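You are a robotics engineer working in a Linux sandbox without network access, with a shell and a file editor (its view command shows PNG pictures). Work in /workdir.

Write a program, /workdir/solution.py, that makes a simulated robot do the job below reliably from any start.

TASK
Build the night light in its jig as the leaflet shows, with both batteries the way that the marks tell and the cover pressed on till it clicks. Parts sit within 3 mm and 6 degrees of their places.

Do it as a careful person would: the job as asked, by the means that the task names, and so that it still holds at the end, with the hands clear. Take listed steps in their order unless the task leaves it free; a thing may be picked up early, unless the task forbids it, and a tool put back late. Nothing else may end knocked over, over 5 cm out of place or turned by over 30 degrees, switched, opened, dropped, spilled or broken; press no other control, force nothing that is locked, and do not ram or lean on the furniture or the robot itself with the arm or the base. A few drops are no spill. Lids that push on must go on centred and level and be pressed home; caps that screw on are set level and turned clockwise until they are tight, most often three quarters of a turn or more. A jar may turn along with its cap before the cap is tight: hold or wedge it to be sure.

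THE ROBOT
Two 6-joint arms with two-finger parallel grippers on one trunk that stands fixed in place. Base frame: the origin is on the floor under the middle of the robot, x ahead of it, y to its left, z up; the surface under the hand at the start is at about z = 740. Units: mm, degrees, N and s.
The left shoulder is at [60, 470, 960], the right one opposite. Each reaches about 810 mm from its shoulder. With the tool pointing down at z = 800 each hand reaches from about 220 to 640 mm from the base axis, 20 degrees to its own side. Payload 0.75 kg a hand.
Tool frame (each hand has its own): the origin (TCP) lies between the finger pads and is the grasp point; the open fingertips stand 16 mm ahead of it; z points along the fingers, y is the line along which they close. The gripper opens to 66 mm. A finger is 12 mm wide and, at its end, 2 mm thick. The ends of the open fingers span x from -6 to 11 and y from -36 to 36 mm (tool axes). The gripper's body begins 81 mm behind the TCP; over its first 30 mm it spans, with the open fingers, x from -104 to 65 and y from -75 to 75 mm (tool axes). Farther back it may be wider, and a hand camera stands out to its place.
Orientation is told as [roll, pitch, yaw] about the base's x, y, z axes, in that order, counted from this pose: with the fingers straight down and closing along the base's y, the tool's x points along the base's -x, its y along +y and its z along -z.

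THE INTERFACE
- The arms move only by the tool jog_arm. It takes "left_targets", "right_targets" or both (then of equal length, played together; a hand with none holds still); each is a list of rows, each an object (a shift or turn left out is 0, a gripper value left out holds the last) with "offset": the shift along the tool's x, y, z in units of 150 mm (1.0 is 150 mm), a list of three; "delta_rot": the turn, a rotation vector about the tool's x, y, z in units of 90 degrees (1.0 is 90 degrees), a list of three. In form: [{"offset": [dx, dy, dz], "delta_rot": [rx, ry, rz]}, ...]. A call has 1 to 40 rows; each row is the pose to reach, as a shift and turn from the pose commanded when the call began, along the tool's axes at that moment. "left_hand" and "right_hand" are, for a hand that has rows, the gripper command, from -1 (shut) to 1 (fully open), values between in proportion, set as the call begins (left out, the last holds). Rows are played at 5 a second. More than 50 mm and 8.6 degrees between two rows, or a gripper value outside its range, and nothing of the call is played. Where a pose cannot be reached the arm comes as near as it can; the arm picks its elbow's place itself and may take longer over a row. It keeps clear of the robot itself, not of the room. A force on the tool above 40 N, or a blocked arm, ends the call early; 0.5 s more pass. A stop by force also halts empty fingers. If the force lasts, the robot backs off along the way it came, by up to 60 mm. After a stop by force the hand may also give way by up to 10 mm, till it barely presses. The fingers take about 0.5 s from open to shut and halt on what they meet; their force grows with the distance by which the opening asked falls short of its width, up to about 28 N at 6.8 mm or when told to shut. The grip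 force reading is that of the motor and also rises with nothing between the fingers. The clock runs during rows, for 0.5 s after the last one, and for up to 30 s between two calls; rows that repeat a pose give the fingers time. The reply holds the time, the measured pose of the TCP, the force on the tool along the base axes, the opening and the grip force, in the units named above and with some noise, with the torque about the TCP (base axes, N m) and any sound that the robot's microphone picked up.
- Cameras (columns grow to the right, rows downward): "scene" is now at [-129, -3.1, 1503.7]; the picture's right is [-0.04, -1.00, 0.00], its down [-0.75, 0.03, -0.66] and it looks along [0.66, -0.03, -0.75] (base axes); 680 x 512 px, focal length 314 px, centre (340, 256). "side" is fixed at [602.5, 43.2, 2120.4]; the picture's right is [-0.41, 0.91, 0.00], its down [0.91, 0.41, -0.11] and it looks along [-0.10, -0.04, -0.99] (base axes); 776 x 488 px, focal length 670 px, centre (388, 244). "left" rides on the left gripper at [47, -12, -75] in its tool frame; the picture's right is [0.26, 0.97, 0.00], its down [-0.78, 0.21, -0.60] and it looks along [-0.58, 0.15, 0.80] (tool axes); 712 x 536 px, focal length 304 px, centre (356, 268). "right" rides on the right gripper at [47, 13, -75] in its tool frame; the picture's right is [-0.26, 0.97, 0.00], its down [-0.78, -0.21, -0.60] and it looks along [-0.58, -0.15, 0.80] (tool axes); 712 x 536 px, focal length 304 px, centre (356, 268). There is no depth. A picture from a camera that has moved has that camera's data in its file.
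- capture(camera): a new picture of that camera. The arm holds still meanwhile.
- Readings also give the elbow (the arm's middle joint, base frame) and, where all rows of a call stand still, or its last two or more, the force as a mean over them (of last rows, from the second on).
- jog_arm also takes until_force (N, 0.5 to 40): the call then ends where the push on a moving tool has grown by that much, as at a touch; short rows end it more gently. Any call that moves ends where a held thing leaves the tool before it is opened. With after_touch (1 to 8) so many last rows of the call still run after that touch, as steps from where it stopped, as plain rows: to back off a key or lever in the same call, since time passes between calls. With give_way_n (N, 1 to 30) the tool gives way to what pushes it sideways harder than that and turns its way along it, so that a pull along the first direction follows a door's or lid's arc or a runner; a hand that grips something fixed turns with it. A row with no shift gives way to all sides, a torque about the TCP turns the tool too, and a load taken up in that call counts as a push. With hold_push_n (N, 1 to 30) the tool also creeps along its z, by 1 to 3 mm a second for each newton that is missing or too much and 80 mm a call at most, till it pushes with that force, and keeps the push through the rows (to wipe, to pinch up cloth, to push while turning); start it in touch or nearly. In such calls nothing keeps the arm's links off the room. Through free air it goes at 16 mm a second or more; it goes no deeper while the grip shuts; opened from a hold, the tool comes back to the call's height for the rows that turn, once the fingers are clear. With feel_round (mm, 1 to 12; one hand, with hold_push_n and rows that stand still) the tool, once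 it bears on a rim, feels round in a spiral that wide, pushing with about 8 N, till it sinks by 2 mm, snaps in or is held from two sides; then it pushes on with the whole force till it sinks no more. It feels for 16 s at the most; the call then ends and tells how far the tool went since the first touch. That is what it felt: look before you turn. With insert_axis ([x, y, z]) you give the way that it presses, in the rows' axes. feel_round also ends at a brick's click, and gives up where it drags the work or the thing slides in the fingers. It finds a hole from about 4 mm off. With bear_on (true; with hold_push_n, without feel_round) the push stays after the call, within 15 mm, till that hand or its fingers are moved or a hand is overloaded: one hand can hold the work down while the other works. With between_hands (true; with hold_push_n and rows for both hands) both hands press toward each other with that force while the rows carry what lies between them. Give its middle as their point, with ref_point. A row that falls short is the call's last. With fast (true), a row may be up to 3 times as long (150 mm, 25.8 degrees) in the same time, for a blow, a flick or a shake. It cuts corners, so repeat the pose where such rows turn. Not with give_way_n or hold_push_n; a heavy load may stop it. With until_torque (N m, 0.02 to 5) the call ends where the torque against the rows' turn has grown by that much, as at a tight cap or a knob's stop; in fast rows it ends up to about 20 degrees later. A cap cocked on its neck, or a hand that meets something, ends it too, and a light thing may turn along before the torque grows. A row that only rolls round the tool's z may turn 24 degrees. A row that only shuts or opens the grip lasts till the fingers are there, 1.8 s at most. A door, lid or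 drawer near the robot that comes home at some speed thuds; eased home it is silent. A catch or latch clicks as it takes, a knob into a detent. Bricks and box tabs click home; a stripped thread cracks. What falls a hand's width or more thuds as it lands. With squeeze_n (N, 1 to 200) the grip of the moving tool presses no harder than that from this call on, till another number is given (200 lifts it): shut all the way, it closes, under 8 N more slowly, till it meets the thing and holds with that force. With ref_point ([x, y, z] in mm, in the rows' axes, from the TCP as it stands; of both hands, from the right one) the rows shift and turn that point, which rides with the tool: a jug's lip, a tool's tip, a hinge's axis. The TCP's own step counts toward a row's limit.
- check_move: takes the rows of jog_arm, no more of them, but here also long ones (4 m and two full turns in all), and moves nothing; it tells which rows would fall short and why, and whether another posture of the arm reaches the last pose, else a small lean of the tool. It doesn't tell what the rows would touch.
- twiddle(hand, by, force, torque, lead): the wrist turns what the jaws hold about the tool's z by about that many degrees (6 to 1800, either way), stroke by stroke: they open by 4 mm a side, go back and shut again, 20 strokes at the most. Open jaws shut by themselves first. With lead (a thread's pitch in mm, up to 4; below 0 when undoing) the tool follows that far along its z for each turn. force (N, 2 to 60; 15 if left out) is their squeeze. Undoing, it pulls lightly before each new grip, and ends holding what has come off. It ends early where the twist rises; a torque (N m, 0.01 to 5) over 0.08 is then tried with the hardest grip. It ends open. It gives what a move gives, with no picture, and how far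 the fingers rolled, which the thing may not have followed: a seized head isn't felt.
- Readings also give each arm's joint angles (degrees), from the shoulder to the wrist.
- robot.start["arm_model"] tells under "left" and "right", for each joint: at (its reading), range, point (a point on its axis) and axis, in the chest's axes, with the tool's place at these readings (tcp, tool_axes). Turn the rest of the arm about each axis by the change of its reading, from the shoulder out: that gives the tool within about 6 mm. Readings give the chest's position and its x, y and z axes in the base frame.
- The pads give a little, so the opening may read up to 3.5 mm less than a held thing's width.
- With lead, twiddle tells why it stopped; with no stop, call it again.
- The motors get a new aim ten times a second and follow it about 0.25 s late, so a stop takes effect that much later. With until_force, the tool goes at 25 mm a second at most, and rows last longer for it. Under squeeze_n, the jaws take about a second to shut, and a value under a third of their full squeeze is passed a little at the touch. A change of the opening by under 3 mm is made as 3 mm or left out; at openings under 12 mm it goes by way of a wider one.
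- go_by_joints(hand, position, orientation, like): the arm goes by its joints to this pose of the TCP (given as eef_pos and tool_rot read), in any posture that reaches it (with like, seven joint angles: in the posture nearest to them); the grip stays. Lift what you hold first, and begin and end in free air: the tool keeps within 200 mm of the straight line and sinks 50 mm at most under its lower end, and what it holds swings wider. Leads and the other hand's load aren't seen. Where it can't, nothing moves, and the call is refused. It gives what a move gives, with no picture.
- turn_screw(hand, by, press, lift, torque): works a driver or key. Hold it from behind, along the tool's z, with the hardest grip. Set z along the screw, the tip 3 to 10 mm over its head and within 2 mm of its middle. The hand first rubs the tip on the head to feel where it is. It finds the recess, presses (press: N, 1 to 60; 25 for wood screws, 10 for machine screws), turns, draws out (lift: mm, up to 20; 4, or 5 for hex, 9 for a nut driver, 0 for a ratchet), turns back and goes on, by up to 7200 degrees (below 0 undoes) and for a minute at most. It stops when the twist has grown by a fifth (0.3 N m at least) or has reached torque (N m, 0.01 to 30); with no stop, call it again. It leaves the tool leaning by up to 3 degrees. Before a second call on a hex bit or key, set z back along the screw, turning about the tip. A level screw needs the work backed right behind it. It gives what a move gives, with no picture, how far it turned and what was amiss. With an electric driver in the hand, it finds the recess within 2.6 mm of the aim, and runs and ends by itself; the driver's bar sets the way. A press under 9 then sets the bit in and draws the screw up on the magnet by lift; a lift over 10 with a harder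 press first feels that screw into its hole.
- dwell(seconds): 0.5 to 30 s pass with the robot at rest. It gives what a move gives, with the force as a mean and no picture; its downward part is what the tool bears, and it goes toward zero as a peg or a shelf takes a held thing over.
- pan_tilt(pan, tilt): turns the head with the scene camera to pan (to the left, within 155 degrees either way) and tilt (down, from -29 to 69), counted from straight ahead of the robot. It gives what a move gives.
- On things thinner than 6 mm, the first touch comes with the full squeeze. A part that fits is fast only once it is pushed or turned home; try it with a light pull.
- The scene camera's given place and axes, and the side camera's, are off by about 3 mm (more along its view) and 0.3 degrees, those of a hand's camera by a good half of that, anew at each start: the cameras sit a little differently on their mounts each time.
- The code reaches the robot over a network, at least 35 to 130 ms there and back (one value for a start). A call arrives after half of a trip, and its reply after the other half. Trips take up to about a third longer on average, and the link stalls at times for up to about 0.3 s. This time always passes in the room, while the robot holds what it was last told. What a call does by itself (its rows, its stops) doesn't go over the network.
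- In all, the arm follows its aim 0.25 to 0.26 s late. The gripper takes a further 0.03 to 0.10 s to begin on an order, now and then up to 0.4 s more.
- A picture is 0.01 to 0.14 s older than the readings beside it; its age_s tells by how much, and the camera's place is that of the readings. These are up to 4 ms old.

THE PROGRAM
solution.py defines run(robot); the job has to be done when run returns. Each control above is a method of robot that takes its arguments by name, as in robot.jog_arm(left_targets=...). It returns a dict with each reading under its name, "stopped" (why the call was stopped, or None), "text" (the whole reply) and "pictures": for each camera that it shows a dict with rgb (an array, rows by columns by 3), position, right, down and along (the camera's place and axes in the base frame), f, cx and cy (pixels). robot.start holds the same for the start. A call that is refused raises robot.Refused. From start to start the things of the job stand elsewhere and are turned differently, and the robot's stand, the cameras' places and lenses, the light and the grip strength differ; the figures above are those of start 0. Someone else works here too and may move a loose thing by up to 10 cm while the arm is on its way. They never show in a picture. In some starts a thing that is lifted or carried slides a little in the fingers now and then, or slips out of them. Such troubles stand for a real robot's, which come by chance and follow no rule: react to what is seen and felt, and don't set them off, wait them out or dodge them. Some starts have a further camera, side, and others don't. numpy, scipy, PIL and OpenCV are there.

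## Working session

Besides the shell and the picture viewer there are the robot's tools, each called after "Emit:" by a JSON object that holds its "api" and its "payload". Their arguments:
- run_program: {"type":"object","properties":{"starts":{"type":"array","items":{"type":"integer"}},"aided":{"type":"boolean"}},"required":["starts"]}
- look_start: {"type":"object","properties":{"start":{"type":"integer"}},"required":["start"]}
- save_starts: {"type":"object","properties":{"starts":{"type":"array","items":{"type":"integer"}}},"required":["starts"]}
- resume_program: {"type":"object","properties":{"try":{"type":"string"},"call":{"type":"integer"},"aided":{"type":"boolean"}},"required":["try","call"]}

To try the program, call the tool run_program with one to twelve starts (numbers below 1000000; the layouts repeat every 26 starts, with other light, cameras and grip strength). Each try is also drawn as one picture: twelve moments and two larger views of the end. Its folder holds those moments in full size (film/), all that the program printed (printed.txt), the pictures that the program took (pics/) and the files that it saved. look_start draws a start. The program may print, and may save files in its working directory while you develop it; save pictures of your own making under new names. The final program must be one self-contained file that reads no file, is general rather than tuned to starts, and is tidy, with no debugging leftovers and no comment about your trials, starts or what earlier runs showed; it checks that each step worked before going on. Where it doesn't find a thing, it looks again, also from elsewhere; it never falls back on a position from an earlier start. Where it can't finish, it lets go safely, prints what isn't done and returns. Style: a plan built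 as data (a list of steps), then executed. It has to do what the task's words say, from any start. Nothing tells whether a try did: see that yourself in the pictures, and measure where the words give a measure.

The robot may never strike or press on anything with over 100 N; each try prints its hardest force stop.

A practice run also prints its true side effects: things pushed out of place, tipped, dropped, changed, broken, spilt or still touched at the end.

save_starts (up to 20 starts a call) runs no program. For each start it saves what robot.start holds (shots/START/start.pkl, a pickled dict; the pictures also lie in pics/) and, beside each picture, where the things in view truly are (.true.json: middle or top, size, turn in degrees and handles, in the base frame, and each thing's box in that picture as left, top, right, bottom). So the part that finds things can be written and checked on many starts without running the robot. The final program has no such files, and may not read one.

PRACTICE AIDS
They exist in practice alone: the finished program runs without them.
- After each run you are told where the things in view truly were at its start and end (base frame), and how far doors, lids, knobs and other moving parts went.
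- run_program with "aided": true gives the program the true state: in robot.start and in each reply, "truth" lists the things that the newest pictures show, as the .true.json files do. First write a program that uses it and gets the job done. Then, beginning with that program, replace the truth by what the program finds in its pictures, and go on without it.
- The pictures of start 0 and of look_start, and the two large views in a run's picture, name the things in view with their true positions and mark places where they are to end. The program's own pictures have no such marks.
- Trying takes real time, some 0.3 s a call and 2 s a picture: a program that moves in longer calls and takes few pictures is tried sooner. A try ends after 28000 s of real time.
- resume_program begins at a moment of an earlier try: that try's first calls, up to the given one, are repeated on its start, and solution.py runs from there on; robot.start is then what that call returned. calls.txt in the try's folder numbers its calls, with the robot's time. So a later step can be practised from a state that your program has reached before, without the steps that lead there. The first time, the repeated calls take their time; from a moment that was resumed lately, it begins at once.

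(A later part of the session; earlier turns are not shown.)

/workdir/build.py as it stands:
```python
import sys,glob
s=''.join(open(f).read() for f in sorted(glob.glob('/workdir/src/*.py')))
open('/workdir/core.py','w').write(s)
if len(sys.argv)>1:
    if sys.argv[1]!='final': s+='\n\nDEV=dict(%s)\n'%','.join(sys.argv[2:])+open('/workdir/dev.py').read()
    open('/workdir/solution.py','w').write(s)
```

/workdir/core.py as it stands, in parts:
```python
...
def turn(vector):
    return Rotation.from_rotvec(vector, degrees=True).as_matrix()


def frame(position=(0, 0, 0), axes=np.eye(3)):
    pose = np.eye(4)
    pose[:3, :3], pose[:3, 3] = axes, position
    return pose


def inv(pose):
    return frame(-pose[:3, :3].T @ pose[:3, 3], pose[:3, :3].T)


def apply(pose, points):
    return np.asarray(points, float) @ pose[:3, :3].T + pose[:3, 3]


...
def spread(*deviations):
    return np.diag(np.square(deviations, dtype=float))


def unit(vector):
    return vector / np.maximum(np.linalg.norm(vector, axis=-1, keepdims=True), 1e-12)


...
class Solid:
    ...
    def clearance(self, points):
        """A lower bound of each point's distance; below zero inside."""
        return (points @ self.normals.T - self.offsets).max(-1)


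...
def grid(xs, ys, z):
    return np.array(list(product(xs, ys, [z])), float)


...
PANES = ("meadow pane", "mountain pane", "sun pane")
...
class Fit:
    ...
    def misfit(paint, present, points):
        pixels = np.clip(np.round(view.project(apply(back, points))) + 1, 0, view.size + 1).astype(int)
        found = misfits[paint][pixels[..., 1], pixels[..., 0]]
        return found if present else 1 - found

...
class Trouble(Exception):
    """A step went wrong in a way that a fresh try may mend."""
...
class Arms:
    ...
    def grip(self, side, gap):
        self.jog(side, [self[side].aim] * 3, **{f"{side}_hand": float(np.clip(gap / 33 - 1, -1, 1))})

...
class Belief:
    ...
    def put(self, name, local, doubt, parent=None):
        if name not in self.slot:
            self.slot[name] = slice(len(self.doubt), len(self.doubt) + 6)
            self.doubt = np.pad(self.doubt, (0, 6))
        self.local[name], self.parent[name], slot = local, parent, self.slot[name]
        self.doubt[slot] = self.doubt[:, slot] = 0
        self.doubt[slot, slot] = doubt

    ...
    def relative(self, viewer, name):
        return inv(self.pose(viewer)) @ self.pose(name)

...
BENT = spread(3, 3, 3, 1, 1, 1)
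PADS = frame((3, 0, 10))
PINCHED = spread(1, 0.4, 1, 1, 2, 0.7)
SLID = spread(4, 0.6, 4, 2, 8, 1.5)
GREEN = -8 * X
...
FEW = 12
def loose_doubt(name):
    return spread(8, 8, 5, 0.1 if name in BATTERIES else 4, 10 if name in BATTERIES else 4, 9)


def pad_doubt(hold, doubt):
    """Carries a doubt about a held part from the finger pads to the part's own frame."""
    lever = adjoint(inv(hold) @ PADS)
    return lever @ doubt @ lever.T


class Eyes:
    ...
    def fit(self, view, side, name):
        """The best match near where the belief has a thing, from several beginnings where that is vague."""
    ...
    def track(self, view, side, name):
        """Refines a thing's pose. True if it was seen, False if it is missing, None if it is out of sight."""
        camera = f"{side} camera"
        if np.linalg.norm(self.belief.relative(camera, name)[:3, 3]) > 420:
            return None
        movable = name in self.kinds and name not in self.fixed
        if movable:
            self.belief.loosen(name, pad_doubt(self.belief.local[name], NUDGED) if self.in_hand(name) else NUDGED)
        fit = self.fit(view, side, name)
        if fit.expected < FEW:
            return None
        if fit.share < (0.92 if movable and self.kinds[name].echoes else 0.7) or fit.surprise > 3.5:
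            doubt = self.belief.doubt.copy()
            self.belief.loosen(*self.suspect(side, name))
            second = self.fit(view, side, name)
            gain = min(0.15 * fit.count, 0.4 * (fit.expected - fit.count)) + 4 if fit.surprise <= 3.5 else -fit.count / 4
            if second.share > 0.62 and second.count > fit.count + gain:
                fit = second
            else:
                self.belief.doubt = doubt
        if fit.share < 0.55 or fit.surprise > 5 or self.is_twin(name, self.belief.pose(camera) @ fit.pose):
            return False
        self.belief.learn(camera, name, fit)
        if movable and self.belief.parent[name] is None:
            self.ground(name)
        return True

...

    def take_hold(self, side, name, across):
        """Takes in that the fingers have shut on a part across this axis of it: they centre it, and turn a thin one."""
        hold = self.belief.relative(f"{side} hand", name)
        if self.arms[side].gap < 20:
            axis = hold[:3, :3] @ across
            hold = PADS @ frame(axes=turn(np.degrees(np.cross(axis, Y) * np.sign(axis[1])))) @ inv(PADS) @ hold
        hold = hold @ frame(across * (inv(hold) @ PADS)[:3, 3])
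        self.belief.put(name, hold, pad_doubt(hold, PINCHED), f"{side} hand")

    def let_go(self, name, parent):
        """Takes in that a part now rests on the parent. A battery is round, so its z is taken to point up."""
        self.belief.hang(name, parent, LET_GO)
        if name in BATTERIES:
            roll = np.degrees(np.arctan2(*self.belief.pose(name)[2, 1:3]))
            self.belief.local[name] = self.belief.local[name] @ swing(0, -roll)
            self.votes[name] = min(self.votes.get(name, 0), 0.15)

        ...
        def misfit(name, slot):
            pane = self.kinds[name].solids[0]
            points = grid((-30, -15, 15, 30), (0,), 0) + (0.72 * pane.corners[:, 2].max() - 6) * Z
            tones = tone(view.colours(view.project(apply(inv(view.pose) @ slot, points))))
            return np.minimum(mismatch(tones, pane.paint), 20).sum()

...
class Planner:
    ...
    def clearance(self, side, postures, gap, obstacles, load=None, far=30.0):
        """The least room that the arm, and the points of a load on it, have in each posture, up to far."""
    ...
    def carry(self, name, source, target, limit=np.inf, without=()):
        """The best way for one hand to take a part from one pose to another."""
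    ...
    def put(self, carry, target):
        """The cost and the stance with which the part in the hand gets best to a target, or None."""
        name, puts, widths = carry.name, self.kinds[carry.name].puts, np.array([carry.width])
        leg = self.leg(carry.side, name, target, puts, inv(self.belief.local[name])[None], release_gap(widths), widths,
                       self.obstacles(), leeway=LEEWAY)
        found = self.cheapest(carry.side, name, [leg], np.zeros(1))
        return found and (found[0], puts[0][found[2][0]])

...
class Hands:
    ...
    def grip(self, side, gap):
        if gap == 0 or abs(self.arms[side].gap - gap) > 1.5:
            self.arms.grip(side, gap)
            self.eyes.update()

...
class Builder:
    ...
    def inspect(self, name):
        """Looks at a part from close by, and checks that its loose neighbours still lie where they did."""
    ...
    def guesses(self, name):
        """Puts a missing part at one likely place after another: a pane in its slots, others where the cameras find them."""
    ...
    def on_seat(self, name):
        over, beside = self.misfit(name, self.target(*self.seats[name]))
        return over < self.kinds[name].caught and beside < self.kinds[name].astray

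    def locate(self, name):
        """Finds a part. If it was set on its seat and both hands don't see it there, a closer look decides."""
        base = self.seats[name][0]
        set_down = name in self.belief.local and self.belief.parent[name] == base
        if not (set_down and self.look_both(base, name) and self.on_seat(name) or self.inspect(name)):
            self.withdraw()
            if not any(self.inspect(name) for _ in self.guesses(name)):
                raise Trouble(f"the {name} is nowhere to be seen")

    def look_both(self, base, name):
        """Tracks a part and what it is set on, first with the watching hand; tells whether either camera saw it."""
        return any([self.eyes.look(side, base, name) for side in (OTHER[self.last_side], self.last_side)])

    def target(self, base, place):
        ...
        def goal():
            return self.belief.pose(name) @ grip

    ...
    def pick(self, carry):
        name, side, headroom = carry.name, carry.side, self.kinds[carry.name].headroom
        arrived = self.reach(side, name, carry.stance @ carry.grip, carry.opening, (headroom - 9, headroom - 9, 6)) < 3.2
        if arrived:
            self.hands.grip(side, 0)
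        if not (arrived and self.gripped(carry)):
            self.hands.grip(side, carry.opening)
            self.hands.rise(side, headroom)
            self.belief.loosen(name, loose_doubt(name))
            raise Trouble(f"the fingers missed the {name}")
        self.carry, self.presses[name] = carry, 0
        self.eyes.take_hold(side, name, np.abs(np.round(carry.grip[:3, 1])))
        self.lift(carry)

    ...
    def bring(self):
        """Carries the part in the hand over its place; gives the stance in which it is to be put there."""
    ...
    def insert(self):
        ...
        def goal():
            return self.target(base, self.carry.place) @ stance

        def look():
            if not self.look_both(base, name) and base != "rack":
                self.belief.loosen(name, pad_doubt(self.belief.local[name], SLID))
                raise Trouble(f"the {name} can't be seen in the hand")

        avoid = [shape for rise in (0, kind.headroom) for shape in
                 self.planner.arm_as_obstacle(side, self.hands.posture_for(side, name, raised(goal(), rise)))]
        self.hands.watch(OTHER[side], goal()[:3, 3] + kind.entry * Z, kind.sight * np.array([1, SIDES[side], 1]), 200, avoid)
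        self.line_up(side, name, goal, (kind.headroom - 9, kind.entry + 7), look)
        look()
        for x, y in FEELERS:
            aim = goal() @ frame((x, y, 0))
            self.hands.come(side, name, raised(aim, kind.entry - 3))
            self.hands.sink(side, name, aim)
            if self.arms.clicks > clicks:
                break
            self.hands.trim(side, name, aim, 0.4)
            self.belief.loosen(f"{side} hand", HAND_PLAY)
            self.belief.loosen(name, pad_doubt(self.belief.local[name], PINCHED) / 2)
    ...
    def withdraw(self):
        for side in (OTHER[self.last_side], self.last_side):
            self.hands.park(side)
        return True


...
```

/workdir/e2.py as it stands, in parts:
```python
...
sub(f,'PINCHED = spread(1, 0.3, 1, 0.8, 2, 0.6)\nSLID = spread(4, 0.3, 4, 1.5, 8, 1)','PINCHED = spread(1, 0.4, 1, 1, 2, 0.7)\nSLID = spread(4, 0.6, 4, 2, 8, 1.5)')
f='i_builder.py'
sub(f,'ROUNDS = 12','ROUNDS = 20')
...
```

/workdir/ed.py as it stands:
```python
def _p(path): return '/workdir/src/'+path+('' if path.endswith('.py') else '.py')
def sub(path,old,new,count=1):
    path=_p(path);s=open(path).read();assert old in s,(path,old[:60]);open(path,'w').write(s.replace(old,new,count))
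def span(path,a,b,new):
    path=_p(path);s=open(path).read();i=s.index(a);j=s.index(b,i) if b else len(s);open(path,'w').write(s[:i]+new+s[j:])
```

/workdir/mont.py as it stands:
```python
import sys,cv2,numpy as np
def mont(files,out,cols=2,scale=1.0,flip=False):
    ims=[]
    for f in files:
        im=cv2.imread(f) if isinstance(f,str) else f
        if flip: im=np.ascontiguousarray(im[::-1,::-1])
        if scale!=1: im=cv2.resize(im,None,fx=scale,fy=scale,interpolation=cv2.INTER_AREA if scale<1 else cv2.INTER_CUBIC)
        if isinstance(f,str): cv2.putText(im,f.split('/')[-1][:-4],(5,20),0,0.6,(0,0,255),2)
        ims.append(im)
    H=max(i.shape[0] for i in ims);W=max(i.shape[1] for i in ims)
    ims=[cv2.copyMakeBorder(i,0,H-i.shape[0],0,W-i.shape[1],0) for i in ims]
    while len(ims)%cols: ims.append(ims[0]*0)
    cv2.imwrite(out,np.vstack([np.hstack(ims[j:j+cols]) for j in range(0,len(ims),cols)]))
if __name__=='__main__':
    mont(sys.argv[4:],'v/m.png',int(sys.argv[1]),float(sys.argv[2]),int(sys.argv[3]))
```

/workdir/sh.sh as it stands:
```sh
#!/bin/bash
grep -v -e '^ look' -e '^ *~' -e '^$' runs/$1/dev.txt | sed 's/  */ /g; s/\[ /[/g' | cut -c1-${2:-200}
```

```bash
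cd /workdir && ./sh.sh 027_start84 175 | sed -n '/== 8/,/== 10/p' | grep -v '^ peck' | head -120
```

```text
== 8 seat meadow pane #212
 - locate #212
 plan meadow pane right w3/20 cost 6.0 along 27 z 44 lean -48 cam up roll 0 (0 s)
 - pick #214
 gap 1.9 F 28.6 off plan [0.6 -0. -0.7 -0. -0.1 0. ]
 - insert #225
 ?76 meadow pane True 0.69 of 190 s5.7 / 0.77 of 184 s3.6 moved [7.4 -7.4 -4.5 -6.5 -7.9 1.3] vs truth [7.5 -2.4 -0.8] 2.7
 TROUBLE #232 the right arm can't get there from where it stands
 - insert #232
 TROUBLE #232 the meadow pane can't be put down as it is held
 - set_aside #232
 - insert #232
 ?77 meadow pane True 0.44 of 68 s2.1 / 1.00 of 72 s3.6 moved [-5.8 7.3 6.4 6.4 7.7 -1.6] vs truth [2.8 0.2 0.5] -0.0
 ?78 meadow pane True 0.63 of 93 s0.8 / 0.80 of 184 s4.0 moved [7.2 -7.2 -4.3 -6.5 -7.9 1.7] vs truth [-0.9 -2. -4.8] 1.3
 ?79 meadow pane True 0.17 of 66 s1.8 / 0.98 of 66 s3.7 moved [-6.6 6.4 5.8 5.9 8.1 -1.3] vs truth [2. -0.1 0.8] -0.0
 ?80 meadow pane True 0.62 of 97 s0.4 / 0.78 of 182 s3.7 moved [7.5 -6.6 -4.2 -6. -8.3 1.4] vs truth [-1.5 -2.5 -4.6] 1.0
 ?81 meadow pane True 0.11 of 73 s1.7 / 0.98 of 75 s3.6 moved [-6.8 6.3 5.7 5.8 8.2 -1.4] vs truth [2.3 0.3 -0.1] 0.1
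 ?82 meadow pane True 0.64 of 98 s0.5 / 0.81 of 173 s3.6 moved [7.5 -6.5 -4.3 -5.9 -8.3 1.4] vs truth [-0.9 -1.8 -5.3] 1.3
 ?83 meadow pane True 0.19 of 77 s1.9 / 0.97 of 76 s2.8 moved [-6.3 5.4 5.5 4.5 8. -1.6] vs truth [2.5 0.7 -0.4] -0.4
 ?84 meadow pane True 0.45 of 100 s0.5 / 0.85 of 123 s3.0 moved [7.7 -5.3 -4.9 -4.7 -8.7 1. ] vs truth [-0.2 -1.1 -6.1] 0.3
 misfit 84 over 13.2 beside 4.3 [-1.7 3.4 12.8 0.5 0.5 -0.7] vs truth [-0.2 -1.1 -6.1] 0.3
 ?85 meadow pane True 0.51 of 79 s3.4 / 0.97 of 76 s2.6 moved [-5.8 4.9 6.1 4.1 8.2 -1.3] vs truth [2.3 0.8 0.4] -0.0
 ?86 meadow pane True 0.50 of 94 s0.5 / 0.87 of 155 s2.8 moved [6.7 -4.9 -3.9 -4.5 -7.6 1.1] vs truth [-0.1 -1.1 -4. ] 0.9
 misfit 86 over 15.0 beside 2.6 [-1.1 2.2 13.9 -0.1 1.4 -0.1] vs truth [-0.1 -1.1 -4. ] 0.9
 ?87 meadow pane True 0.46 of 77 s2.9 / 0.98 of 74 s3.0 moved [-5.2 5.6 4.7 4.9 7.2 -1.1] vs truth [2.6 -0.2 0.3] -0.0
 ?88 meadow pane True 0.51 of 99 s0.3 / 0.87 of 139 s3.2 moved [6.7 -5.7 -3.3 -5. -7.4 1.2] vs truth [-0.6 -2.4 -3.7] 0.9
 misfit 88 over 13.2 beside 3.8 [1.9 3.1 13.2 0.6 0.1 -0.2] vs truth [-0.6 -2.4 -3.7] 0.9
 ?89 meadow pane True 0.55 of 80 s2.8 / 0.98 of 75 s2.5 moved [-5.5 4.9 3.9 4.1 6.4 -1.5] vs truth [2.1 0.1 0. ] -0.2
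 ?90 meadow pane True 0.53 of 94 s0.6 / 0.88 of 155 s2.8 moved [5.1 -4.9 -3.5 -4.6 -6. 1. ] vs truth [-0.4 -0.9 -3.8] 0.7
 misfit 90 over 14.0 beside 2.9 [-2.1 1.8 13.2 -0.2 1.1 -0.3] vs truth [-0.4 -0.9 -3.8] 0.7
 ?91 meadow pane True 0.45 of 78 s2.5 / 0.99 of 75 s3.2 moved [-3. 6.1 4. 5.4 5.5 -1.2] vs truth [3.1 0.3 -0.3] -0.0
 ?92 meadow pane True 0.61 of 97 s0.8 / 0.89 of 153 s3.4 moved [4.8 -6.2 -3. -5.3 -5.5 1.4] vs truth [-0.1 -1.3 -3.6] 1.2
 misfit 92 over 12.4 beside 2.0 [1.9 0.4 12.3 0.4 -0.2 0.2] vs truth [-0.1 -1.3 -3.6] 1.2
 ?93 meadow pane True 0.52 of 77 s3.2 / 0.99 of 75 s2.6 moved [-3.5 5.2 3.5 4.3 4.7 -1.5] vs truth [2.8 -0.6 -0.6] -0.6
 ?94 meadow pane True 0.59 of 96 s0.5 / 0.89 of 150 s2.9 moved [5.1 -5.1 -3.3 -4.7 -5.8 1.1] vs truth [0.1 -1.7 -4. ] 0.5
 misfit 94 over 12.7 beside 1.9 [1.8 0.3 12. -0.3 -0.9 -0.5] vs truth [0.1 -1.7 -4. ] 0.5
 ?95 meadow pane True 0.69 of 52 s3.6 / 0.77 of 55 s1.2 moved [-7.5 0.7 5.2 1.4 7.2 0.6] vs truth [0.5 2.8 0.2] 0.8
 misfit 96 over 12.7 beside 8.6 [-7.7 -3.8 7.6 -0.5 6.5 0.7] vs truth [0.1 2.9 0.5] 0.7
 ?97 meadow pane True 0.55 of 72 s0.5 / 0.99 of 66 s2.7 moved [3.1 5. 0.5 4.6 -0.5 -1.1] vs truth [2.4 0.5 -0.1] -0.1
 ?98 meadow pane True 0.49 of 97 s0.2 / 0.85 of 107 s2.9 moved [5.7 -4.9 -2.9 -4.6 -6.6 0.7] vs truth [0. -1.7 -3. ] 0.4
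 misfit 98 over 14.5 beside 8.8 [7.9 2.6 9.1 0.4 -6.9 -0.6] vs truth [0. -1.7 -3. ] 0.4
 misfit 100 over 11.9 beside 9.3 [-8.3 -3.9 7.3 -0.5 5.9 0.4] vs truth [-0. 2.8 0.2] 0.4
 ?101 meadow pane True 0.70 of 58 s0.7 / 0.99 of 56 s2.3 moved [2.4 4. -0.1 4. 0.2 -0.2] vs truth [2.2 1.4 -0.2] 0.6
 ?102 meadow pane True 0.50 of 96 s0.6 / 0.87 of 139 s2.4 moved [4.5 -4.2 -2.8 -4.2 -5.3 0.4] vs truth [-0.9 0.2 -3.1] 0.9
 misfit 102 over 12.9 beside 7.4 [7.1 1.6 8.9 0.3 -5.1 -0.1] vs truth [-0.9 0.2 -3.1] 0.9
 TROUBLE #294 the meadow pane does not go into its place
 misfit 102 over 12.9 beside 7.4 [7.1 1.6 8.9 0.3 -5.1 -0.1] vs truth [-0.9 0.2 -3.1] 0.9
 - insert #295
 ?103 meadow pane True 0.48 of 69 s2.2 / 0.94 of 68 s3.5 moved [-1.2 7.3 3.7 6.3 4.4 -2.3] vs truth [3.1 -0.3 0.2] -2.0
 ?104 meadow pane True 0.61 of 92 s1.6 / 0.76 of 184 s4.0 moved [3. -7.8 -2.1 -6.3 -3.9 2.7] vs truth [-1.1 -1. -2.7] 0.5
 ?105 meadow pane True 0.21 of 70 s2.2 / 0.96 of 61 s3.5 moved [-4.3 5.9 3.8 5.6 4.5 -1.2] vs truth [2. 1.1 0.7] -0.1
 ?106 meadow pane True 0.59 of 91 s0.8 / 0.75 of 178 s3.2 moved [5.5 -6. -3.4 -5.6 -6.6 1.4] vs truth [-1. -0.5 -3.3] 1.1
 ?107 meadow pane True 0.42 of 80 s3.2 / 0.98 of 76 s3.7 moved [-4.4 6.6 3.7 6. 6.5 -1.4] vs truth [1.6 0.4 -0.3] 0.1
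 ?108 meadow pane True 0.63 of 95 s0.5 / 0.77 of 168 s3.7 moved [6. -6.6 -3.2 -6.1 -6.6 1.5] vs truth [-1.5 -1.6 -4.1] 1.3
 ?109 meadow pane True 0.52 of 79 s3.8 / 0.99 of 75 s2.6 moved [-5. 5.2 3.9 4.2 6.1 -1.9] vs truth [2.7 0.6 0.1] 0.3
 ?110 jig True 0.67 of 75 s0.8 / 0.98 of 73 s1.0 moved [2.5 0.4 2.4 -0. 0.4 -0.1] vs truth [1.5 0.6 1.1] -0.0
 ?110 meadow pane True 0.47 of 94 s0.5 / 0.86 of 145 s2.7 moved [6. -4.6 -2.9 -4.5 -6.2 1. ] vs truth [-0.5 -0.4 -3.7] 1.0
 misfit 110 over 14.0 beside 4.5 [-2.5 3. 13.3 0.1 0.9 -1. ] vs truth [-0.5 -0.4 -3.7] 1.0
 ?111 meadow pane True 0.50 of 77 s3.4 / 0.96 of 75 s2.9 moved [-4.5 5.4 4.3 4.6 5.8 -1. ] vs truth [1.7 0.7 -0.3] 0.1
 ?112 meadow pane True 0.53 of 91 s0.3 / 0.87 of 145 s3.0 moved [5. -5.2 -3.4 -4.7 -6.1 1. ] vs truth [-0.9 -0.4 -4.1] 0.9
 misfit 112 over 13.2 beside 2.1 [-1.2 1.7 12.9 0.4 0.4 -0.1] vs truth [-0.9 -0.4 -4.1] 0.9
 ?113 meadow pane True 0.48 of 76 s3.2 / 0.95 of 75 s3.1 moved [-3.6 5.7 3.8 5. 5.6 -1.1] vs truth [1.9 0.3 0.3] -0.1
 ?114 meadow pane True 0.47 of 90 s0.3 / 0.87 of 140 s3.3 moved [5.3 -5.8 -3. -5.1 -6.2 1.2] vs truth [-1.1 -1.1 -3.3] 0.9
 misfit 114 over 12.8 beside 2.8 [0.8 2.5 12.7 0.4 -0.2 -0.1] vs truth [-1.1 -1.1 -3.3] 0.9
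 ?115 meadow pane True 0.54 of 77 s3.2 / 0.98 of 74 s2.8 moved [-3.6 5.5 3.4 4.6 5.2 -1.6] vs truth [1.9 0.6 0.1] -0.2
 ?116 meadow pane True 0.49 of 91 s0.6 / 0.87 of 131 s3.1 moved [5.6 -5.4 -3.9 -4.9 -6.8 1.3] vs truth [-0.9 -0.7 -4.1] 1.0
 misfit 116 over 12.7 beside 1.8 [0.9 1.5 11.9 -0. -1. -0. ] vs truth [-0.9 -0.7 -4.1] 1.0
 ?117 meadow pane True 0.50 of 79 s2.3 / 0.99 of 74 s3.2 moved [-4.6 6. 4.5 5.2 6.5 -1.2] vs truth [2. 0.2 -0.6] 0.1
 ?118 meadow pane True 0.59 of 92 s0.5 / 0.84 of 148 s3.4 moved [3.9 -6.1 -2.6 -5.4 -4.8 1.4] vs truth [-1.2 -0.6 -3.2] 1.3
 misfit 118 over 15.1 beside 1.2 [-0.6 -0.8 13.8 0. 1.7 0.3] vs truth [-1.2 -0.6 -3.2] 1.3
 ?119 meadow pane True 0.51 of 77 s1.3 / 0.96 of 74 s2.9 moved [-2.5 5.7 2.8 4.8 3.7 -1.6] vs truth [2.5 -0. -0.4] 0.3
 ?120 meadow pane True 0.53 of 83 s0.3 / 0.86 of 126 s3.3 moved [5.5 -5.7 -3.5 -5.1 -6.5 1.3] vs truth [-0.5 -1.3 -4.1] 1.4
 misfit 120 over 13.0 beside 4.6 [4.3 0.9 10.9 -0. -2.6 -0.5] vs truth [-0.5 -1.3 -4.1] 1.4
 ?121 meadow pane True 0.52 of 79 s2.0 / 0.98 of 75 s2.7 moved [-3.8 5.3 3.9 4.3 5.6 -1.7] vs truth [2.4 0.7 -0.1] -0.4
 ?122 meadow pane True 0.57 of 88 s0.6 / 0.58 of 87 s0.2 moved [-0.1 -0.2 0. -0.2 0.1 0.2] vs truth [2. 0.9 0.1] -0.1
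 misfit 122 over 21.0 beside 7.5 [-6.3 3.6 16.3 4.1 5.9 -1.3] vs truth [2. 0.9 0.1] -0.1
 ?124 meadow pane False 0.44 of 103 s0.8 / 0.72 of 50 s1.5 moved [0. 0. 0. 0. 0. 0.] vs truth [1.1 0.5 -0.6] 0.1
 misfit 124 over 0.5 beside 0.8 [0.2 -0.7 0.4 -0.5 -0.1 0.2] vs truth [1.1 0.5 -0.6] 0.1
 - release #346
 - locate #348
 plan meadow pane right w3/20 cost 9.0 along 27 z 44 lean -48 cam up roll -2 (0 s)
 - pick #351
 gap 1.9 F 29.0 off plan [0.5 -0. -0.2 -0. 0. -0. ]
 - insert #362
 misfit 136 over -0.0 beside 0.7 [0.6 0.4 -0.2 0.1 -0.2 -0.1] vs truth [2.4 0.7 -0.6] -0.0
 - release #379
 - locate #381
 misfit 138 over -0.7 beside 0.7 [0.6 -0.1 -0.8 0. -0.1 -0.2] vs truth [1.9 0.7 -1.2] -0.2
 misfit 138 over -0.7 beside 0.7 [0.6 -0.1 -0.8 0. -0.1 -0.2] vs truth [1.9 0.7 -1.2] -0.2
 misfit 138 over -0.7 beside 0.7 [0.6 -0.1 -0.8 0. -0.1 -0.2] vs truth [1.9 0.7 -1.2] -0.2
== 9 seat mountain pane #383
 - locate #383
 plan mountain pane right w3/20 cost 7.2 along 27 z 68 lean -60 cam up roll 0 (0 s)
 - pick #386
 gap 1.9 F 29.9 off plan [-0.4 -0. 0.3 0. -0.1 0. ]
 - insert #397
 misfit 150 over -0.1 beside 0.2 [0.2 -0.1 -0.1 -0.2 -0. -0.1] vs truth [2.4 -0. -0.6] -0.1
 - release #413
 - locate #415
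 ?152 cover True 0.53 of 130 s1.3 / 0.86 of 124 s0.5 moved [-0.3 -0.7 -0.5 -0. 0.3 -0.1] vs truth [1.9 0.1 0.3] -0.1
 ?152 mountain pane True 0.45 of 60 s0.4 / 0.81 of 52 s1.2 moved [6. -6. -2. -1.4 0.4 -2.8] vs truth [-3.3 -6.3 -2.4] -2.9
 misfit 152 over -1.8 beside 10.4 [6.4 -6.1 -1.9 -0.9 0. -2.8] vs truth [-3.3 -6.3 -2.4] -2.9
 misfit 153 over 5.1 beside 8.5 [4.8 -5.3 4.3 -0.1 -0.9 -2.3] vs truth [-3.3 -3.8 3.8] -2.3
 plan mountain pane right w3/20 cost 7.1 along 27 z 68 lean -60 cam up roll 0 (0 s)
 - pick #420
 ?154 cover False 0.51 of 155 s1.3 / 0.52 of 154 s0.4 moved [0. 0. 0. 0. 0. 0.] vs truth [1.9 0.1 0.3] -0.1
 ?155 cover False 0.52 of 164 s1.4 / 0.52 of 164 s0.4 moved [0. 0. 0. 0. 0. 0.] vs truth [1.9 0.1 0.3] -0.1
 ?156 cover False 0.51 of 164 s1.5 / 0.52 of 165 s0.4 moved [0. 0. 0. 0. 0. 0.] vs truth [1.9 0.1 0.3] -0.1
 gap 2.1 F 28.9 off plan [-0.3 0. -0.2 0. -0.3 0. ]
 - insert #432
 misfit 164 over 0.3 beside 0.5 [0.2 0.4 0.1 -0.2 0.2 -0.1] vs truth [1.8 0.7 -0.4] -0.2
 - release #448
 - locate #450
 ?166 cover True 0.66 of 177 s1.2 / 0.69 of 173 s0.4 moved [0. -0.2 0.1 0. 0. -0. ] vs truth [1.9 0.1 0.3] -0.1
 ?166 mountain pane True 0.42 of 60 s0.6 / 0.82 of 54 s1.0 moved [4.6 -4.4 -1.3 -0.2 0.7 -3.9] vs truth [-2.6 -4.4 -1.9] -4.0
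 misfit 166 over -1.0 beside 8.8 [5.1 -4.2 -1.3 0.2 0.5 -3.9] vs truth [-2.6 -4.4 -1.9] -4.0
 misfit 167 over 5.6 beside 8.9 [6.5 -3.3 4.2 0.6 -1.7 -3.7] vs truth [-1.9 -3.9 3.7] -3.8
 plan mountain pane right w3/20 cost 6.8 along 27 z 68 lean -60 cam up roll 0 (0 s)
 - pick #455
 ?168 cover True 0.68 of 115 s1.0 / 0.69 of 116 s0.3 moved [0. -0.1 0.1 0. -0. -0. ] vs truth [1.8 0.1 0.3] -0.1
```

```bash
cd /workdir && python ov.py 027_start84 75 76 78 scale=1 cols=3 && cp v/m.png v/a.png && python ov.py 027_start84 151 152 153 scale=1 cols=3 && python -c "
import cv2,numpy as np
a=np.vstack([cv2.imread('v/a.png'),cv2.imread('v/m.png')]);cv2.imwrite('v/m.png',cv2.resize(a,None,fx=0.85,fy=0.85,interpolation=cv2.INTER_AREA))"
```

```text
(no output)
```

View /workdir/v/m.png

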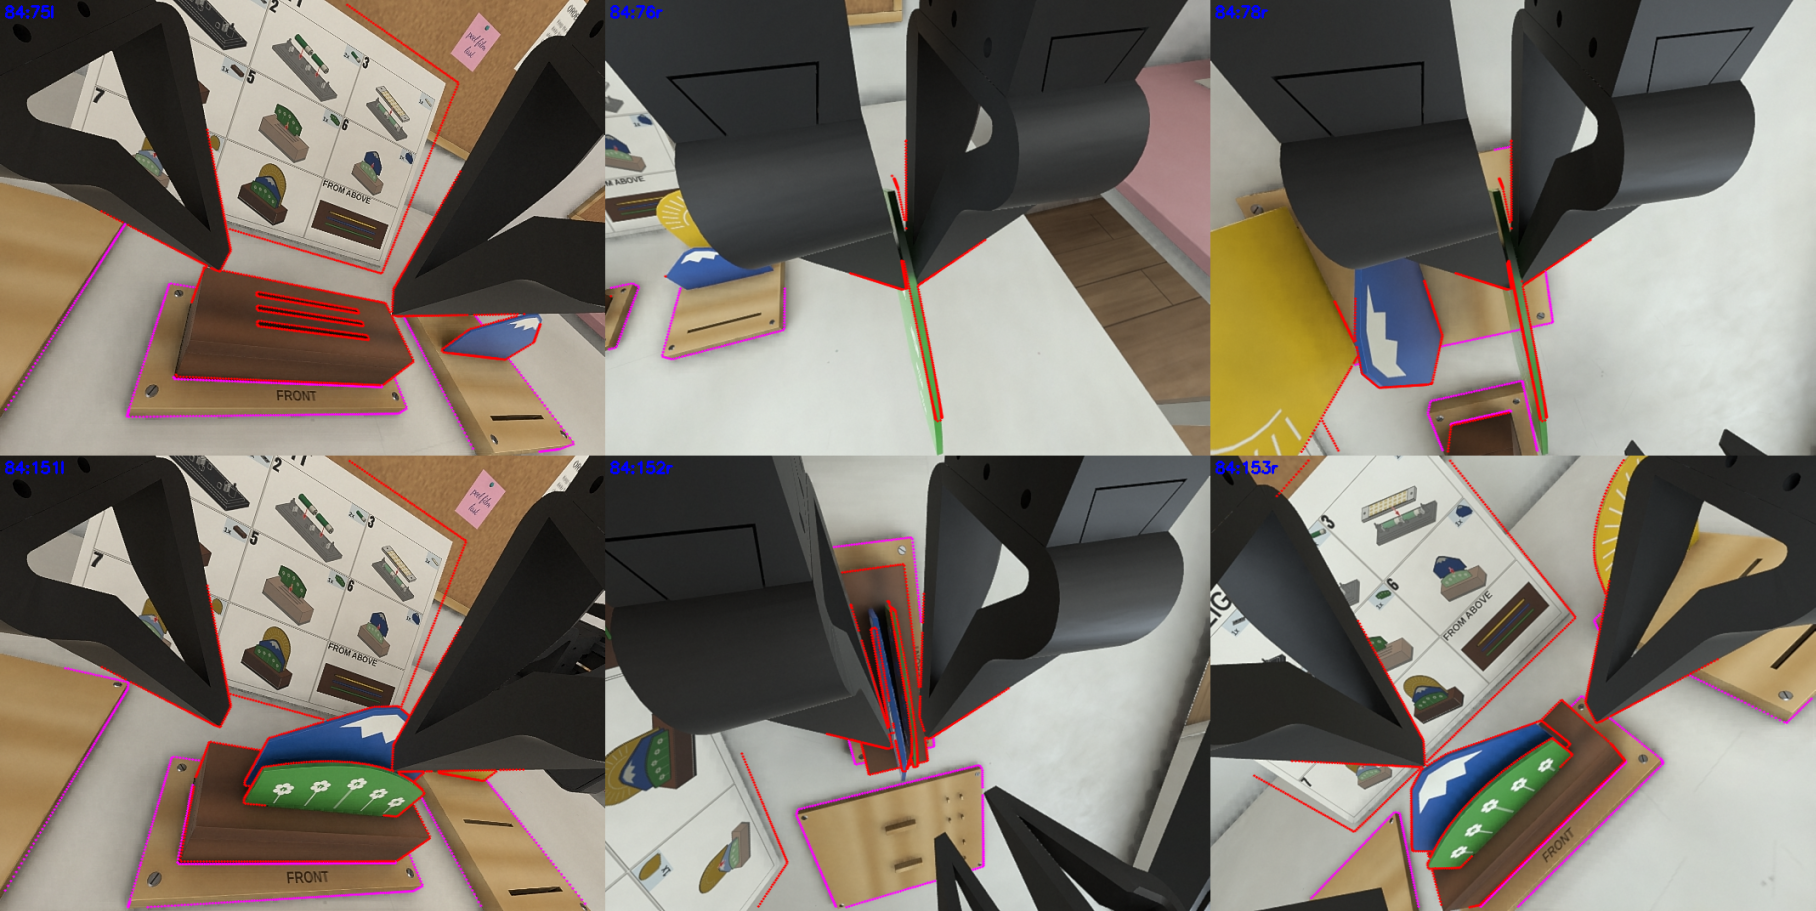

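```bash
cd /workdir && ./sh.sh 027_start64 175 | sed -n '/== 7/,/== 8/p' | head -40; ./sh.sh 027_start66 175 | sed -n '/== 7/,/== 8/p' | head -16;  ./sh.sh 027_start66 175 | sed -n '/== 9/,/== 10/p' | head -24; ./sh.sh 027_start76 175 | sed -n '/== 10/,/== 11/p' | head -20
```

```text
== 7 seat cover #173
 - locate #173
 plan cover left w56/66 cost 42.7 along 58 z 25 lean -42 cam up roll 23 (4 s)
 - pick #175
 gap 61.9 F 29.9 off plan [-1.3 3.2 -0.3 -0.7 -0.4 -0. ]
 - insert #187
 ?62 cover False 0.37 of 457 s3.2 / 0.51 of 468 s8.5 moved [0. 0. 0. 0. 0. 0.] vs truth [1.1 5.8 -2.3] 1.6
 TROUBLE #194 the cover can't be seen in the hand
 - insert #194
 ?63 cover False 0.71 of 279 s6.3 / 0.71 of 279 s6.2 moved [0. 0. 0. 0. 0. 0.] vs truth [0.1 5.1 -3.5] 2.0
 ?64 cover False 0.68 of 470 s6.6 / 0.67 of 470 s5.7 moved [0. 0. 0. 0. 0. 0.] vs truth [-0. 5.5 -3.9] 2.0
 TROUBLE #198 the cover can't be seen in the hand
 misfit 64 over 48.3 beside 5.7 [0.8 -5.4 47.8 -0.4 0.4 -0.3] vs truth [-0. 5.5 -3.9] 2.0
 - set_aside #198
 - lay_down #198
 ?65 cover False 0.45 of 462 s4.9 / 0.45 of 463 s4.5 moved [0. 0. 0. 0. 0. 0.] vs truth [4.1 1.2 -1.3] -0.1
 - release #205
 !#207 jog_arm stopped in row 6 (left hand): the held thing left the tool; the commanded pose is now the measured one
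 TROUBLE #207 the left arm was stopped: stopped in row 6 (left hand): the held thing left the tool; the commanded pose is now the measured one
 - locate #208
 plan cover right w56/66 cost 1.5 along 22 z 23 lean -36 cam up roll 0 (1 s)
 - pick #211
 gap 55.4 F 30.0 off plan [2. -0. -2.5 -0.1 0.3 -0. ]
 - insert #222
 ?71 cover True 0.76 of 684 s2.5 / 0.74 of 684 s0.8 moved [-0.8 -0.1 -0.1 0.4 0.3 0.2] vs truth [2.1 3.9 0.3] 0.2
 ?73 cover True 0.72 of 684 s1.1 / 0.73 of 685 s0.3 moved [-0.2 -0. 0.1 0. 0.2 -0. ] vs truth [1.9 3.9 0.3] 0.3
 ?75 cover True 0.91 of 685 s1.3 / 0.90 of 689 s0.2 moved [-0. -0. -0.1 0. 0.1 0. ] vs truth [1.3 3.4 -0.5] 0.5
 peck [-1. 1.3 0.3 0.4 0.5 0.1]
 ?77 cover True 0.90 of 689 s0.8 / 0.90 of 688 s0.2 moved [-0.1 0. -0.2 0.2 0. 0. ] vs truth [1.3 3.4 0.5] 0.4
 misfit 77 over 0.9 beside 1.5 [-0.4 1.2 0.3 0.1 0.4 0.1] vs truth [1.3 3.4 0.5] 0.4
 !#238 jog_arm 24 heard: snap
 pushed (10, 17, 24, 30) True moved [-1.1 1.1 -2.7]
 - release #239
== 8 seat meadow pane #241
== 7 seat cover #173
 - locate #173
 plan cover right w56/66 cost 9.6 along -69 z 30 lean 42 cam down roll 0 (2 s)
 - pick #175
 gap 55.6 F 33.1 off plan [0.3 -0. -0.8 -0.2 0.6 -0. ]
 !#189 jog_arm stopped in row 8 (right hand): the held thing left the tool; the commanded pose is now the measured one
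 TROUBLE #189 the right arm was stopped: stopped in row 8 (right hand): the held thing left the tool; the commanded pose is now the measured one
 - release #190
 - locate #192
 ?61 cover False 0.93 of 430 s8.1 / 0.93 of 429 s6.1 moved [0. 0. 0. 0. 0. 0.] vs truth [2.6 23.6 44.7] -13.1
 search 61 cover True [438.7 201.2 739.5]
 plan cover left w56/66 cost 0.0 along 0 z 20 lean 0 cam up roll 0 REST [340. 180.] -90 (3 s)
 - pick #196
 ?63 tray False 0.39 of 77 s1.0 / 0.39 of 77 s0.3 moved [0. 0. 0. 0. 0. 0.] 
 ?63 cover True 0.90 of 554 s1.5 / 0.89 of 604 s0.3 moved [-0.1 0.1 -0.3 -0.5 -0.3 -0.1] vs truth [-6.8 10. -0. ] 1.3
 ?64 tray False 0.30 of 73 s0.7 / 0.35 of 78 s0.3 moved [0. 0. 0. 0. 0. 0.] 
== 9 seat mountain pane #282
 - locate #282
 plan mountain pane right w3/20 cost 3.2 along 17 z 68 lean -54 cam up roll 0 (0 s)
 - pick #285
 gap 1.9 F 32.9 off plan [1. 0. -0.6 0. -0.1 -0. ]
 - insert #296
 peck [0.3 0.5 -0.1 0. 0. -0. ]
 ?104 mountain pane True 0.64 of 78 s0.5 / 0.66 of 78 s0.2 moved [0.2 0.1 0. 0. -0.2 -0.2] vs truth [-0.5 13.6 -0.6] 1.2
 misfit 104 over 0.1 beside 0.4 [-0.3 0.3 -0. -0.1 0.2 -0. ] vs truth [-0.5 13.6 -0.6] 1.2
 - release #312
 - locate #314
 ?106 mountain pane True 0.62 of 52 s1.2 / 0.64 of 70 s0.8 moved [2.5 -3.5 -0.3 0.4 0.4 -4.8] vs truth [-4.9 11. -1.1] -3.2
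 misfit 106 over 0.3 beside 8.0 [1.4 -4.4 -0.6 -0.6 1.1 -4.4] vs truth [-4.9 11. -1.1] -3.2
 misfit 107 over 5.1 beside 8.1 [5. -3.4 3.9 -0. -1.5 -3.8] vs truth [-4.3 9.8 3.3] -2.5
 plan mountain pane right w3/20 cost 3.1 along 17 z 68 lean -54 cam up roll 0 (0 s)
 - pick #319
 ?108 cover True 0.61 of 149 s1.2 / 0.61 of 146 s0.1 moved [0. -0.1 0. 0.1 -0. -0. ] vs truth [-0.9 13.5 0.2] 1.2
 ?109 cover True 0.62 of 211 s0.8 / 0.62 of 213 s0.3 moved [0. -0.1 0. 0. -0. -0. ] vs truth [-0.9 13.5 0.3] 1.2
 ?110 cover True 0.60 of 164 s0.9 / 0.59 of 165 s0.1 moved [0. -0.1 0. 0. -0. -0. ] vs truth [-0.9 13.5 0.3] 1.2
 gap 2.2 F 33.1 off plan [0.2 0. 0.8 0. -0.1 0. ]
 - insert #331
 ?111 cover True 0.30 of 111 s0.6 / 0.72 of 139 s1.0 moved [1.1 0.8 0.1 0.3 -0.2 -0.9] vs truth [2.1 13.5 -3.7] 2.2
 ?112 jig True 0.69 of 35 s0.4 / 0.71 of 35 s0.2 moved [-0.3 0.1 0.1 0. 0.1 -0. ] vs truth [0.1 13.4 -3.1] 2.1
 ?112 cover True 0.14 of 58 s0.2 / 0.68 of 45 s1.5 moved [-0.6 -4.1 3.2 -0.5 0.4 0.3] vs truth [2.1 13.4 -3.7] 2.2
== 10 seat sun pane #275
 - locate #275
 plan sun pane right w3/20 cost 1.7 along 17 z 96 lean -48 cam up roll 0 (0 s)
 - pick #278
 ?98 jig False 0.49 of 95 s0.4 / 0.71 of 66 s0.2 moved [0. 0. 0. 0. 0. 0.] vs truth [2. -2.4 1.3] -0.4
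 ?99 jig True 0.57 of 96 s0.3 / 0.85 of 75 s0.4 moved [-0. 0. 0.2 -0. 0. -0. ] vs truth [2.1 -2.4 1.4] -0.4
 gap 1.8 F 32.8 off plan [0.4 -0. 0.1 -0. 0.1 0. ]
 - insert #289
 ?100 sun pane False 0.17 of 80 s2.7 / 0.95 of 68 s5.2 moved [0. 0. 0. 0. 0. 0.] vs truth [1.7 8.3 22.5] -0.1
 ?101 sun pane False 0.45 of 57 s2.4 / 0.59 of 57 s2.0 moved [0. 0. 0. 0. 0. 0.] vs truth [2.3 7.9 22.3] -0.1
 TROUBLE #294 the sun pane can't be seen in the hand
 misfit 101 over 48.9 beside 2.4 [0.5 -2.1 48.5 0.2 -0.6 0.2] vs truth [2.3 7.9 22.3] -0.1
 - insert #295
 ?102 sun pane True 0.97 of 69 s3.8 / 0.97 of 68 s3.3 moved [12. -0.3 -21.8 0.3 -0.4 0.3] vs truth [2.3 -3.6 0.3] 0.3
 peck [-2.3 4.4 11.8 0.4 0.9 -0.6]
 misfit 109 over 12.0 beside 3.7 [1.2 3.2 11.5 -0.1 -0.6 -0.4] vs truth [2.9 -4.8 0.3] -0.7
 peck [-2.4 2.5 11.9 0.6 0.5 0. ]
 misfit 111 over 11.9 beside 3.1 [0.1 2.9 11.4 0.8 -0.6 -0.3] vs truth [2.6 -4.7 0.2] -0.7
 peck [0.9 -2. 0.4 -0.4 -0.5 0.1]
 misfit 113 over 0.4 beside 0.9 [0.6 -0.6 0.1 0.1 0.3 -0.1] vs truth [1.9 -5.2 -0. ] -0.4
```

```bash
cd /workdir && python ov.py 027_start64 61 62 63 64 65 66 scale=0.8 cols=3; grep -h -B12 'held thing left the tool;' runs/0[12]*/dev.txt | grep -e ' plan ' -e '!#.*held' | sed 's/  */ /g' | cut -c1-110 | tail -30; grep -c 'held thing left the tool; the' runs/0[12]*/dev.txt | grep -v ':0'
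```

```text
 gap 12.4 F 33.1 off plan [ 0.8 -0. -1.2 -0. -0. -0. ]
 !#37 jog_arm stopped in row 7 (left hand): the held thing left the tool; the commanded pose is now the measur
 gap 34.8 F 32.8 off plan [ 0.2 0. 0.1 0.2 0. -0.3]
 !#146 jog_arm stopped in row 5 (left hand): the held thing left the tool; the commanded pose is now the measu
 gap 34.8 F 33.2 off plan [ 0.4 0.1 -0.9 0.4 0. 0.1]
 !#105 jog_arm stopped in row 6 (left hand): the held thing left the tool; the commanded pose is now the measu
 gap 55.4 F 33.1 off plan [-1. -0. -0.6 -0.2 -0.3 0.1]
 !#179 jog_arm stopped in row 10 (left hand): the held thing left the tool; the commanded pose is now the meas
 gap 48.4 F 33.6 off plan [-1.5 0.1 4.3 0.6 -7.1 -0.2]
 !#103 jog_arm stops so far: 1, the hardest at 46 N stopped in row 6 (left hand): the held thing left the tool
 gap 35.0 F 32.9 off plan [-0.4 -0. -0.3 -0.3 -0.1 -0.3]
 !#119 jog_arm stopped in row 8 (left hand): the held thing left the tool; the commanded pose is now the measu
 gap 34.6 F 32.0 off plan [ 0.6 -0. 0.5 -0.3 0.2 -0. ]
 !#129 jog_arm stopped in row 7 (right hand): the held thing left the tool; the commanded pose is now the meas
 !#207 jog_arm stopped in row 6 (left hand): the held thing left the tool; the commanded pose is now the measu
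 gap 55.6 F 33.1 off plan [ 0.3 -0. -0.8 -0.2 0.6 -0. ]
 !#189 jog_arm stopped in row 8 (right hand): the held thing left the tool; the commanded pose is now the meas
runs/019_start28/dev.txt:4
runs/019_start53/dev.txt:2
runs/022_start33/dev.txt:2
runs/022_start37/dev.txt:2
runs/022_start44/dev.txt:2
runs/023_start79/dev.txt:2
runs/027_start64/dev.txt:2
runs/027_start66/dev.txt:2
```

View /workdir/v/m.png

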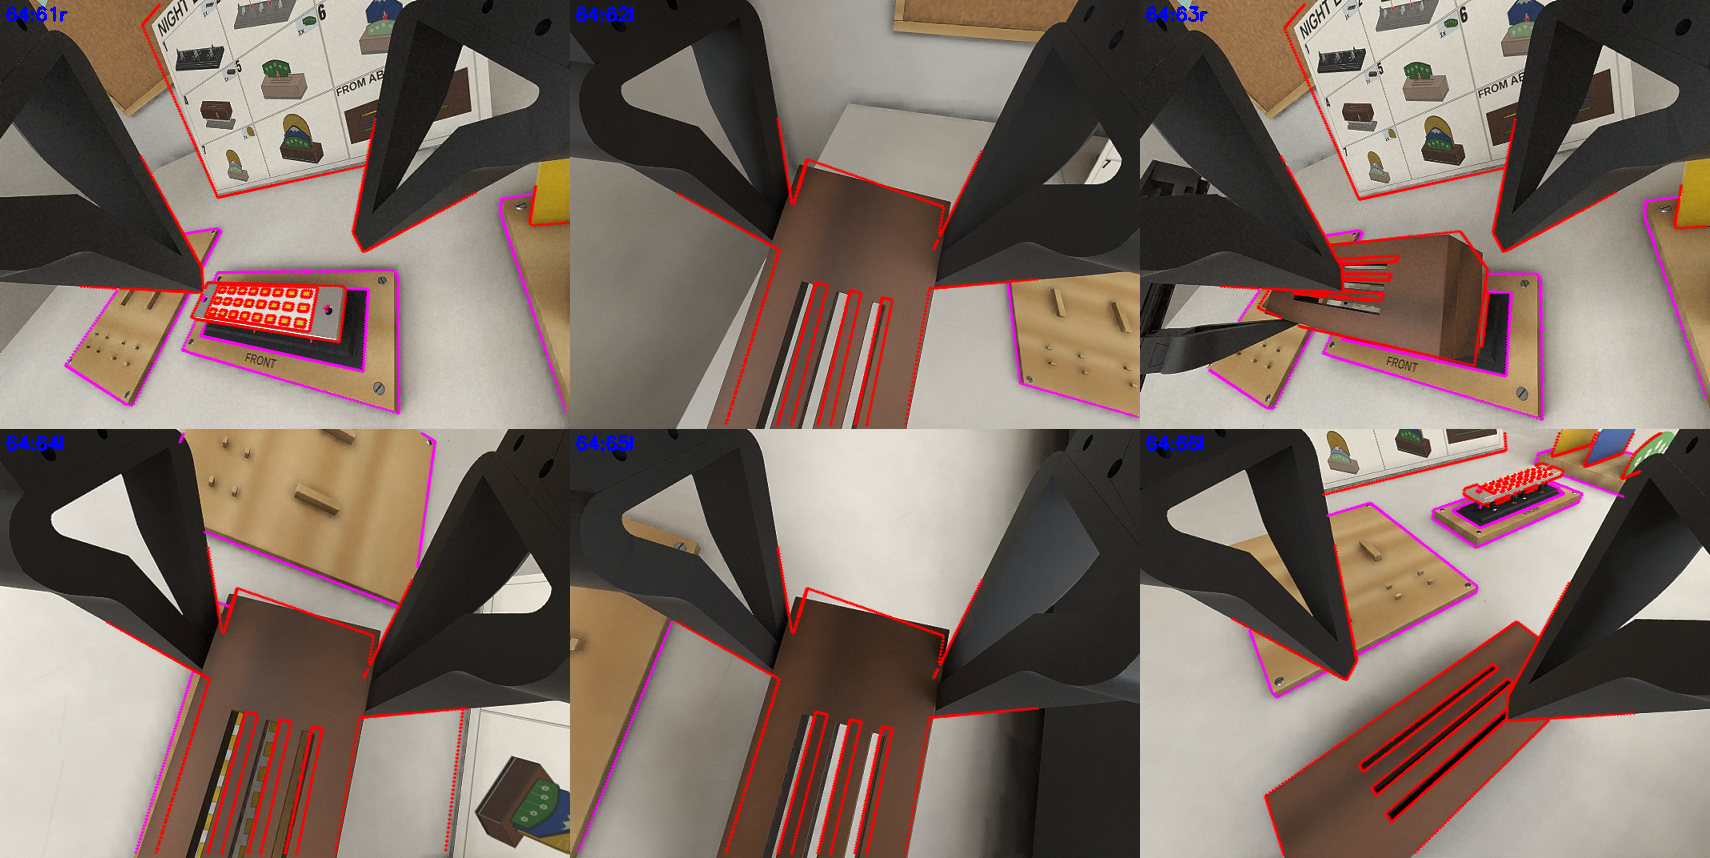

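```bash
cd /workdir && python - <<'E'
from ed import *
span('f_eyes','    def take_hold(','    def let_go(','''    def take_hold(self, side, name):
        """Takes in that the fingers have shut on a part: they centre it, and turn a thin one square to them."""
        hold = self.belief.relative(f"{side} hand", name)
        across = hold[:3, np.argmax(np.abs(hold[1, :3]))]
        slant = np.degrees(np.cross(across, Y) * np.sign(across[1]))
        if self.arms[side].gap < 20:
            hold, slant = PADS @ frame(axes=turn(slant)) @ inv(PADS) @ hold, 0
        points = np.vstack([grid((-2, 3, 8), np.arange(-45, 45, 0.1), z) for z in range(-16, 17, 2)])
        _, ys, zs = points[self.kinds[name].hull[0].clearance(apply(inv(hold), points)) < 0].T
        if len(ys):
            hold = frame(-Y * (np.max(ys + TAPER * zs) + np.min(ys - TAPER * zs)) / 2) @ hold
        self.belief.put(name, hold, pad_doubt(hold, PINCHED * (1 + np.linalg.norm(slant) / 3)), f"{side} hand")

''')
sub('f_eyes','PADS = frame((3, 0, 10))\n','PADS, TAPER = frame((3, 0, 10)), 0.09\n')
sub('f_eyes','SLID = spread(4, 0.6, 4, 2, 8, 1.5)','SLID = spread(5, 0.8, 5, 2, 8, 1.5)')
sub('i_builder','self.eyes.take_hold(side, name, np.abs(np.round(carry.grip[:3, 1])))','self.eyes.take_hold(side, name)')
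sub('f_eyes','''        if fit.expected < FEW:
            return None
        if fit.share <''','''        edge_on = name in PANES and abs(unit(self.belief.relative(name, camera)[:3, 3] - 40 * Z)[1]) < 0.3
        if fit.expected < FEW or edge_on and (fit.share < 0.8 or fit.surprise > 3):
            return None
        if fit.share <''')
sub('i_builder','''200, avoid)
''','''200, avoid)
        if self.misfit(name, goal())[1] > 30:
            stance = self.bring()
''')
span('i_builder','    def locate(','    def look_both(','''    def locate(self, name):
        """Finds a part. If it was set on its seat and the hands don't see it there at once, a closer look decides."""
        base, place = self.seats[name]
        if name in self.belief.local and self.belief.parent[name] == base:
            if self.look_both(base, name) and self.on_seat(name):
                return
            self.belief.put(name, place, loose_doubt(name) / 2, base)
        if not self.inspect(name):
            self.withdraw()
            if not any(self.inspect(name) for _ in self.guesses(name)):
                raise Trouble(f"the {name} is nowhere to be seen")

''')
E
python build.py; cat t3.py
```

```text
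from ov import *
import sys
L=load(sys.argv[1])['looks']
for i in map(int,sys.argv[2:]):
    l=L[i];e,v,p=restore(l,'before');side=l['side'];b=e.belief
    for n in l['tracked']:
        x=b.relative(side+' camera',n);f=e.fit(v,side,n)
        print(i,n,'%.2f of %.0f s%.1f'%(f.share,f.expected,f.surprise),'sd',np.sqrt(np.diag(b.relative_doubt(side+' camera',n))),'move',to_twist(inv(x)@f.pose))
        e.track(v,side,n)
    print('   hand',to_twist(b.local[side+' hand']),'joints',b.local[side],'cam',to_twist(inv(e.mounts[side])@b.local[side+' camera']))
```

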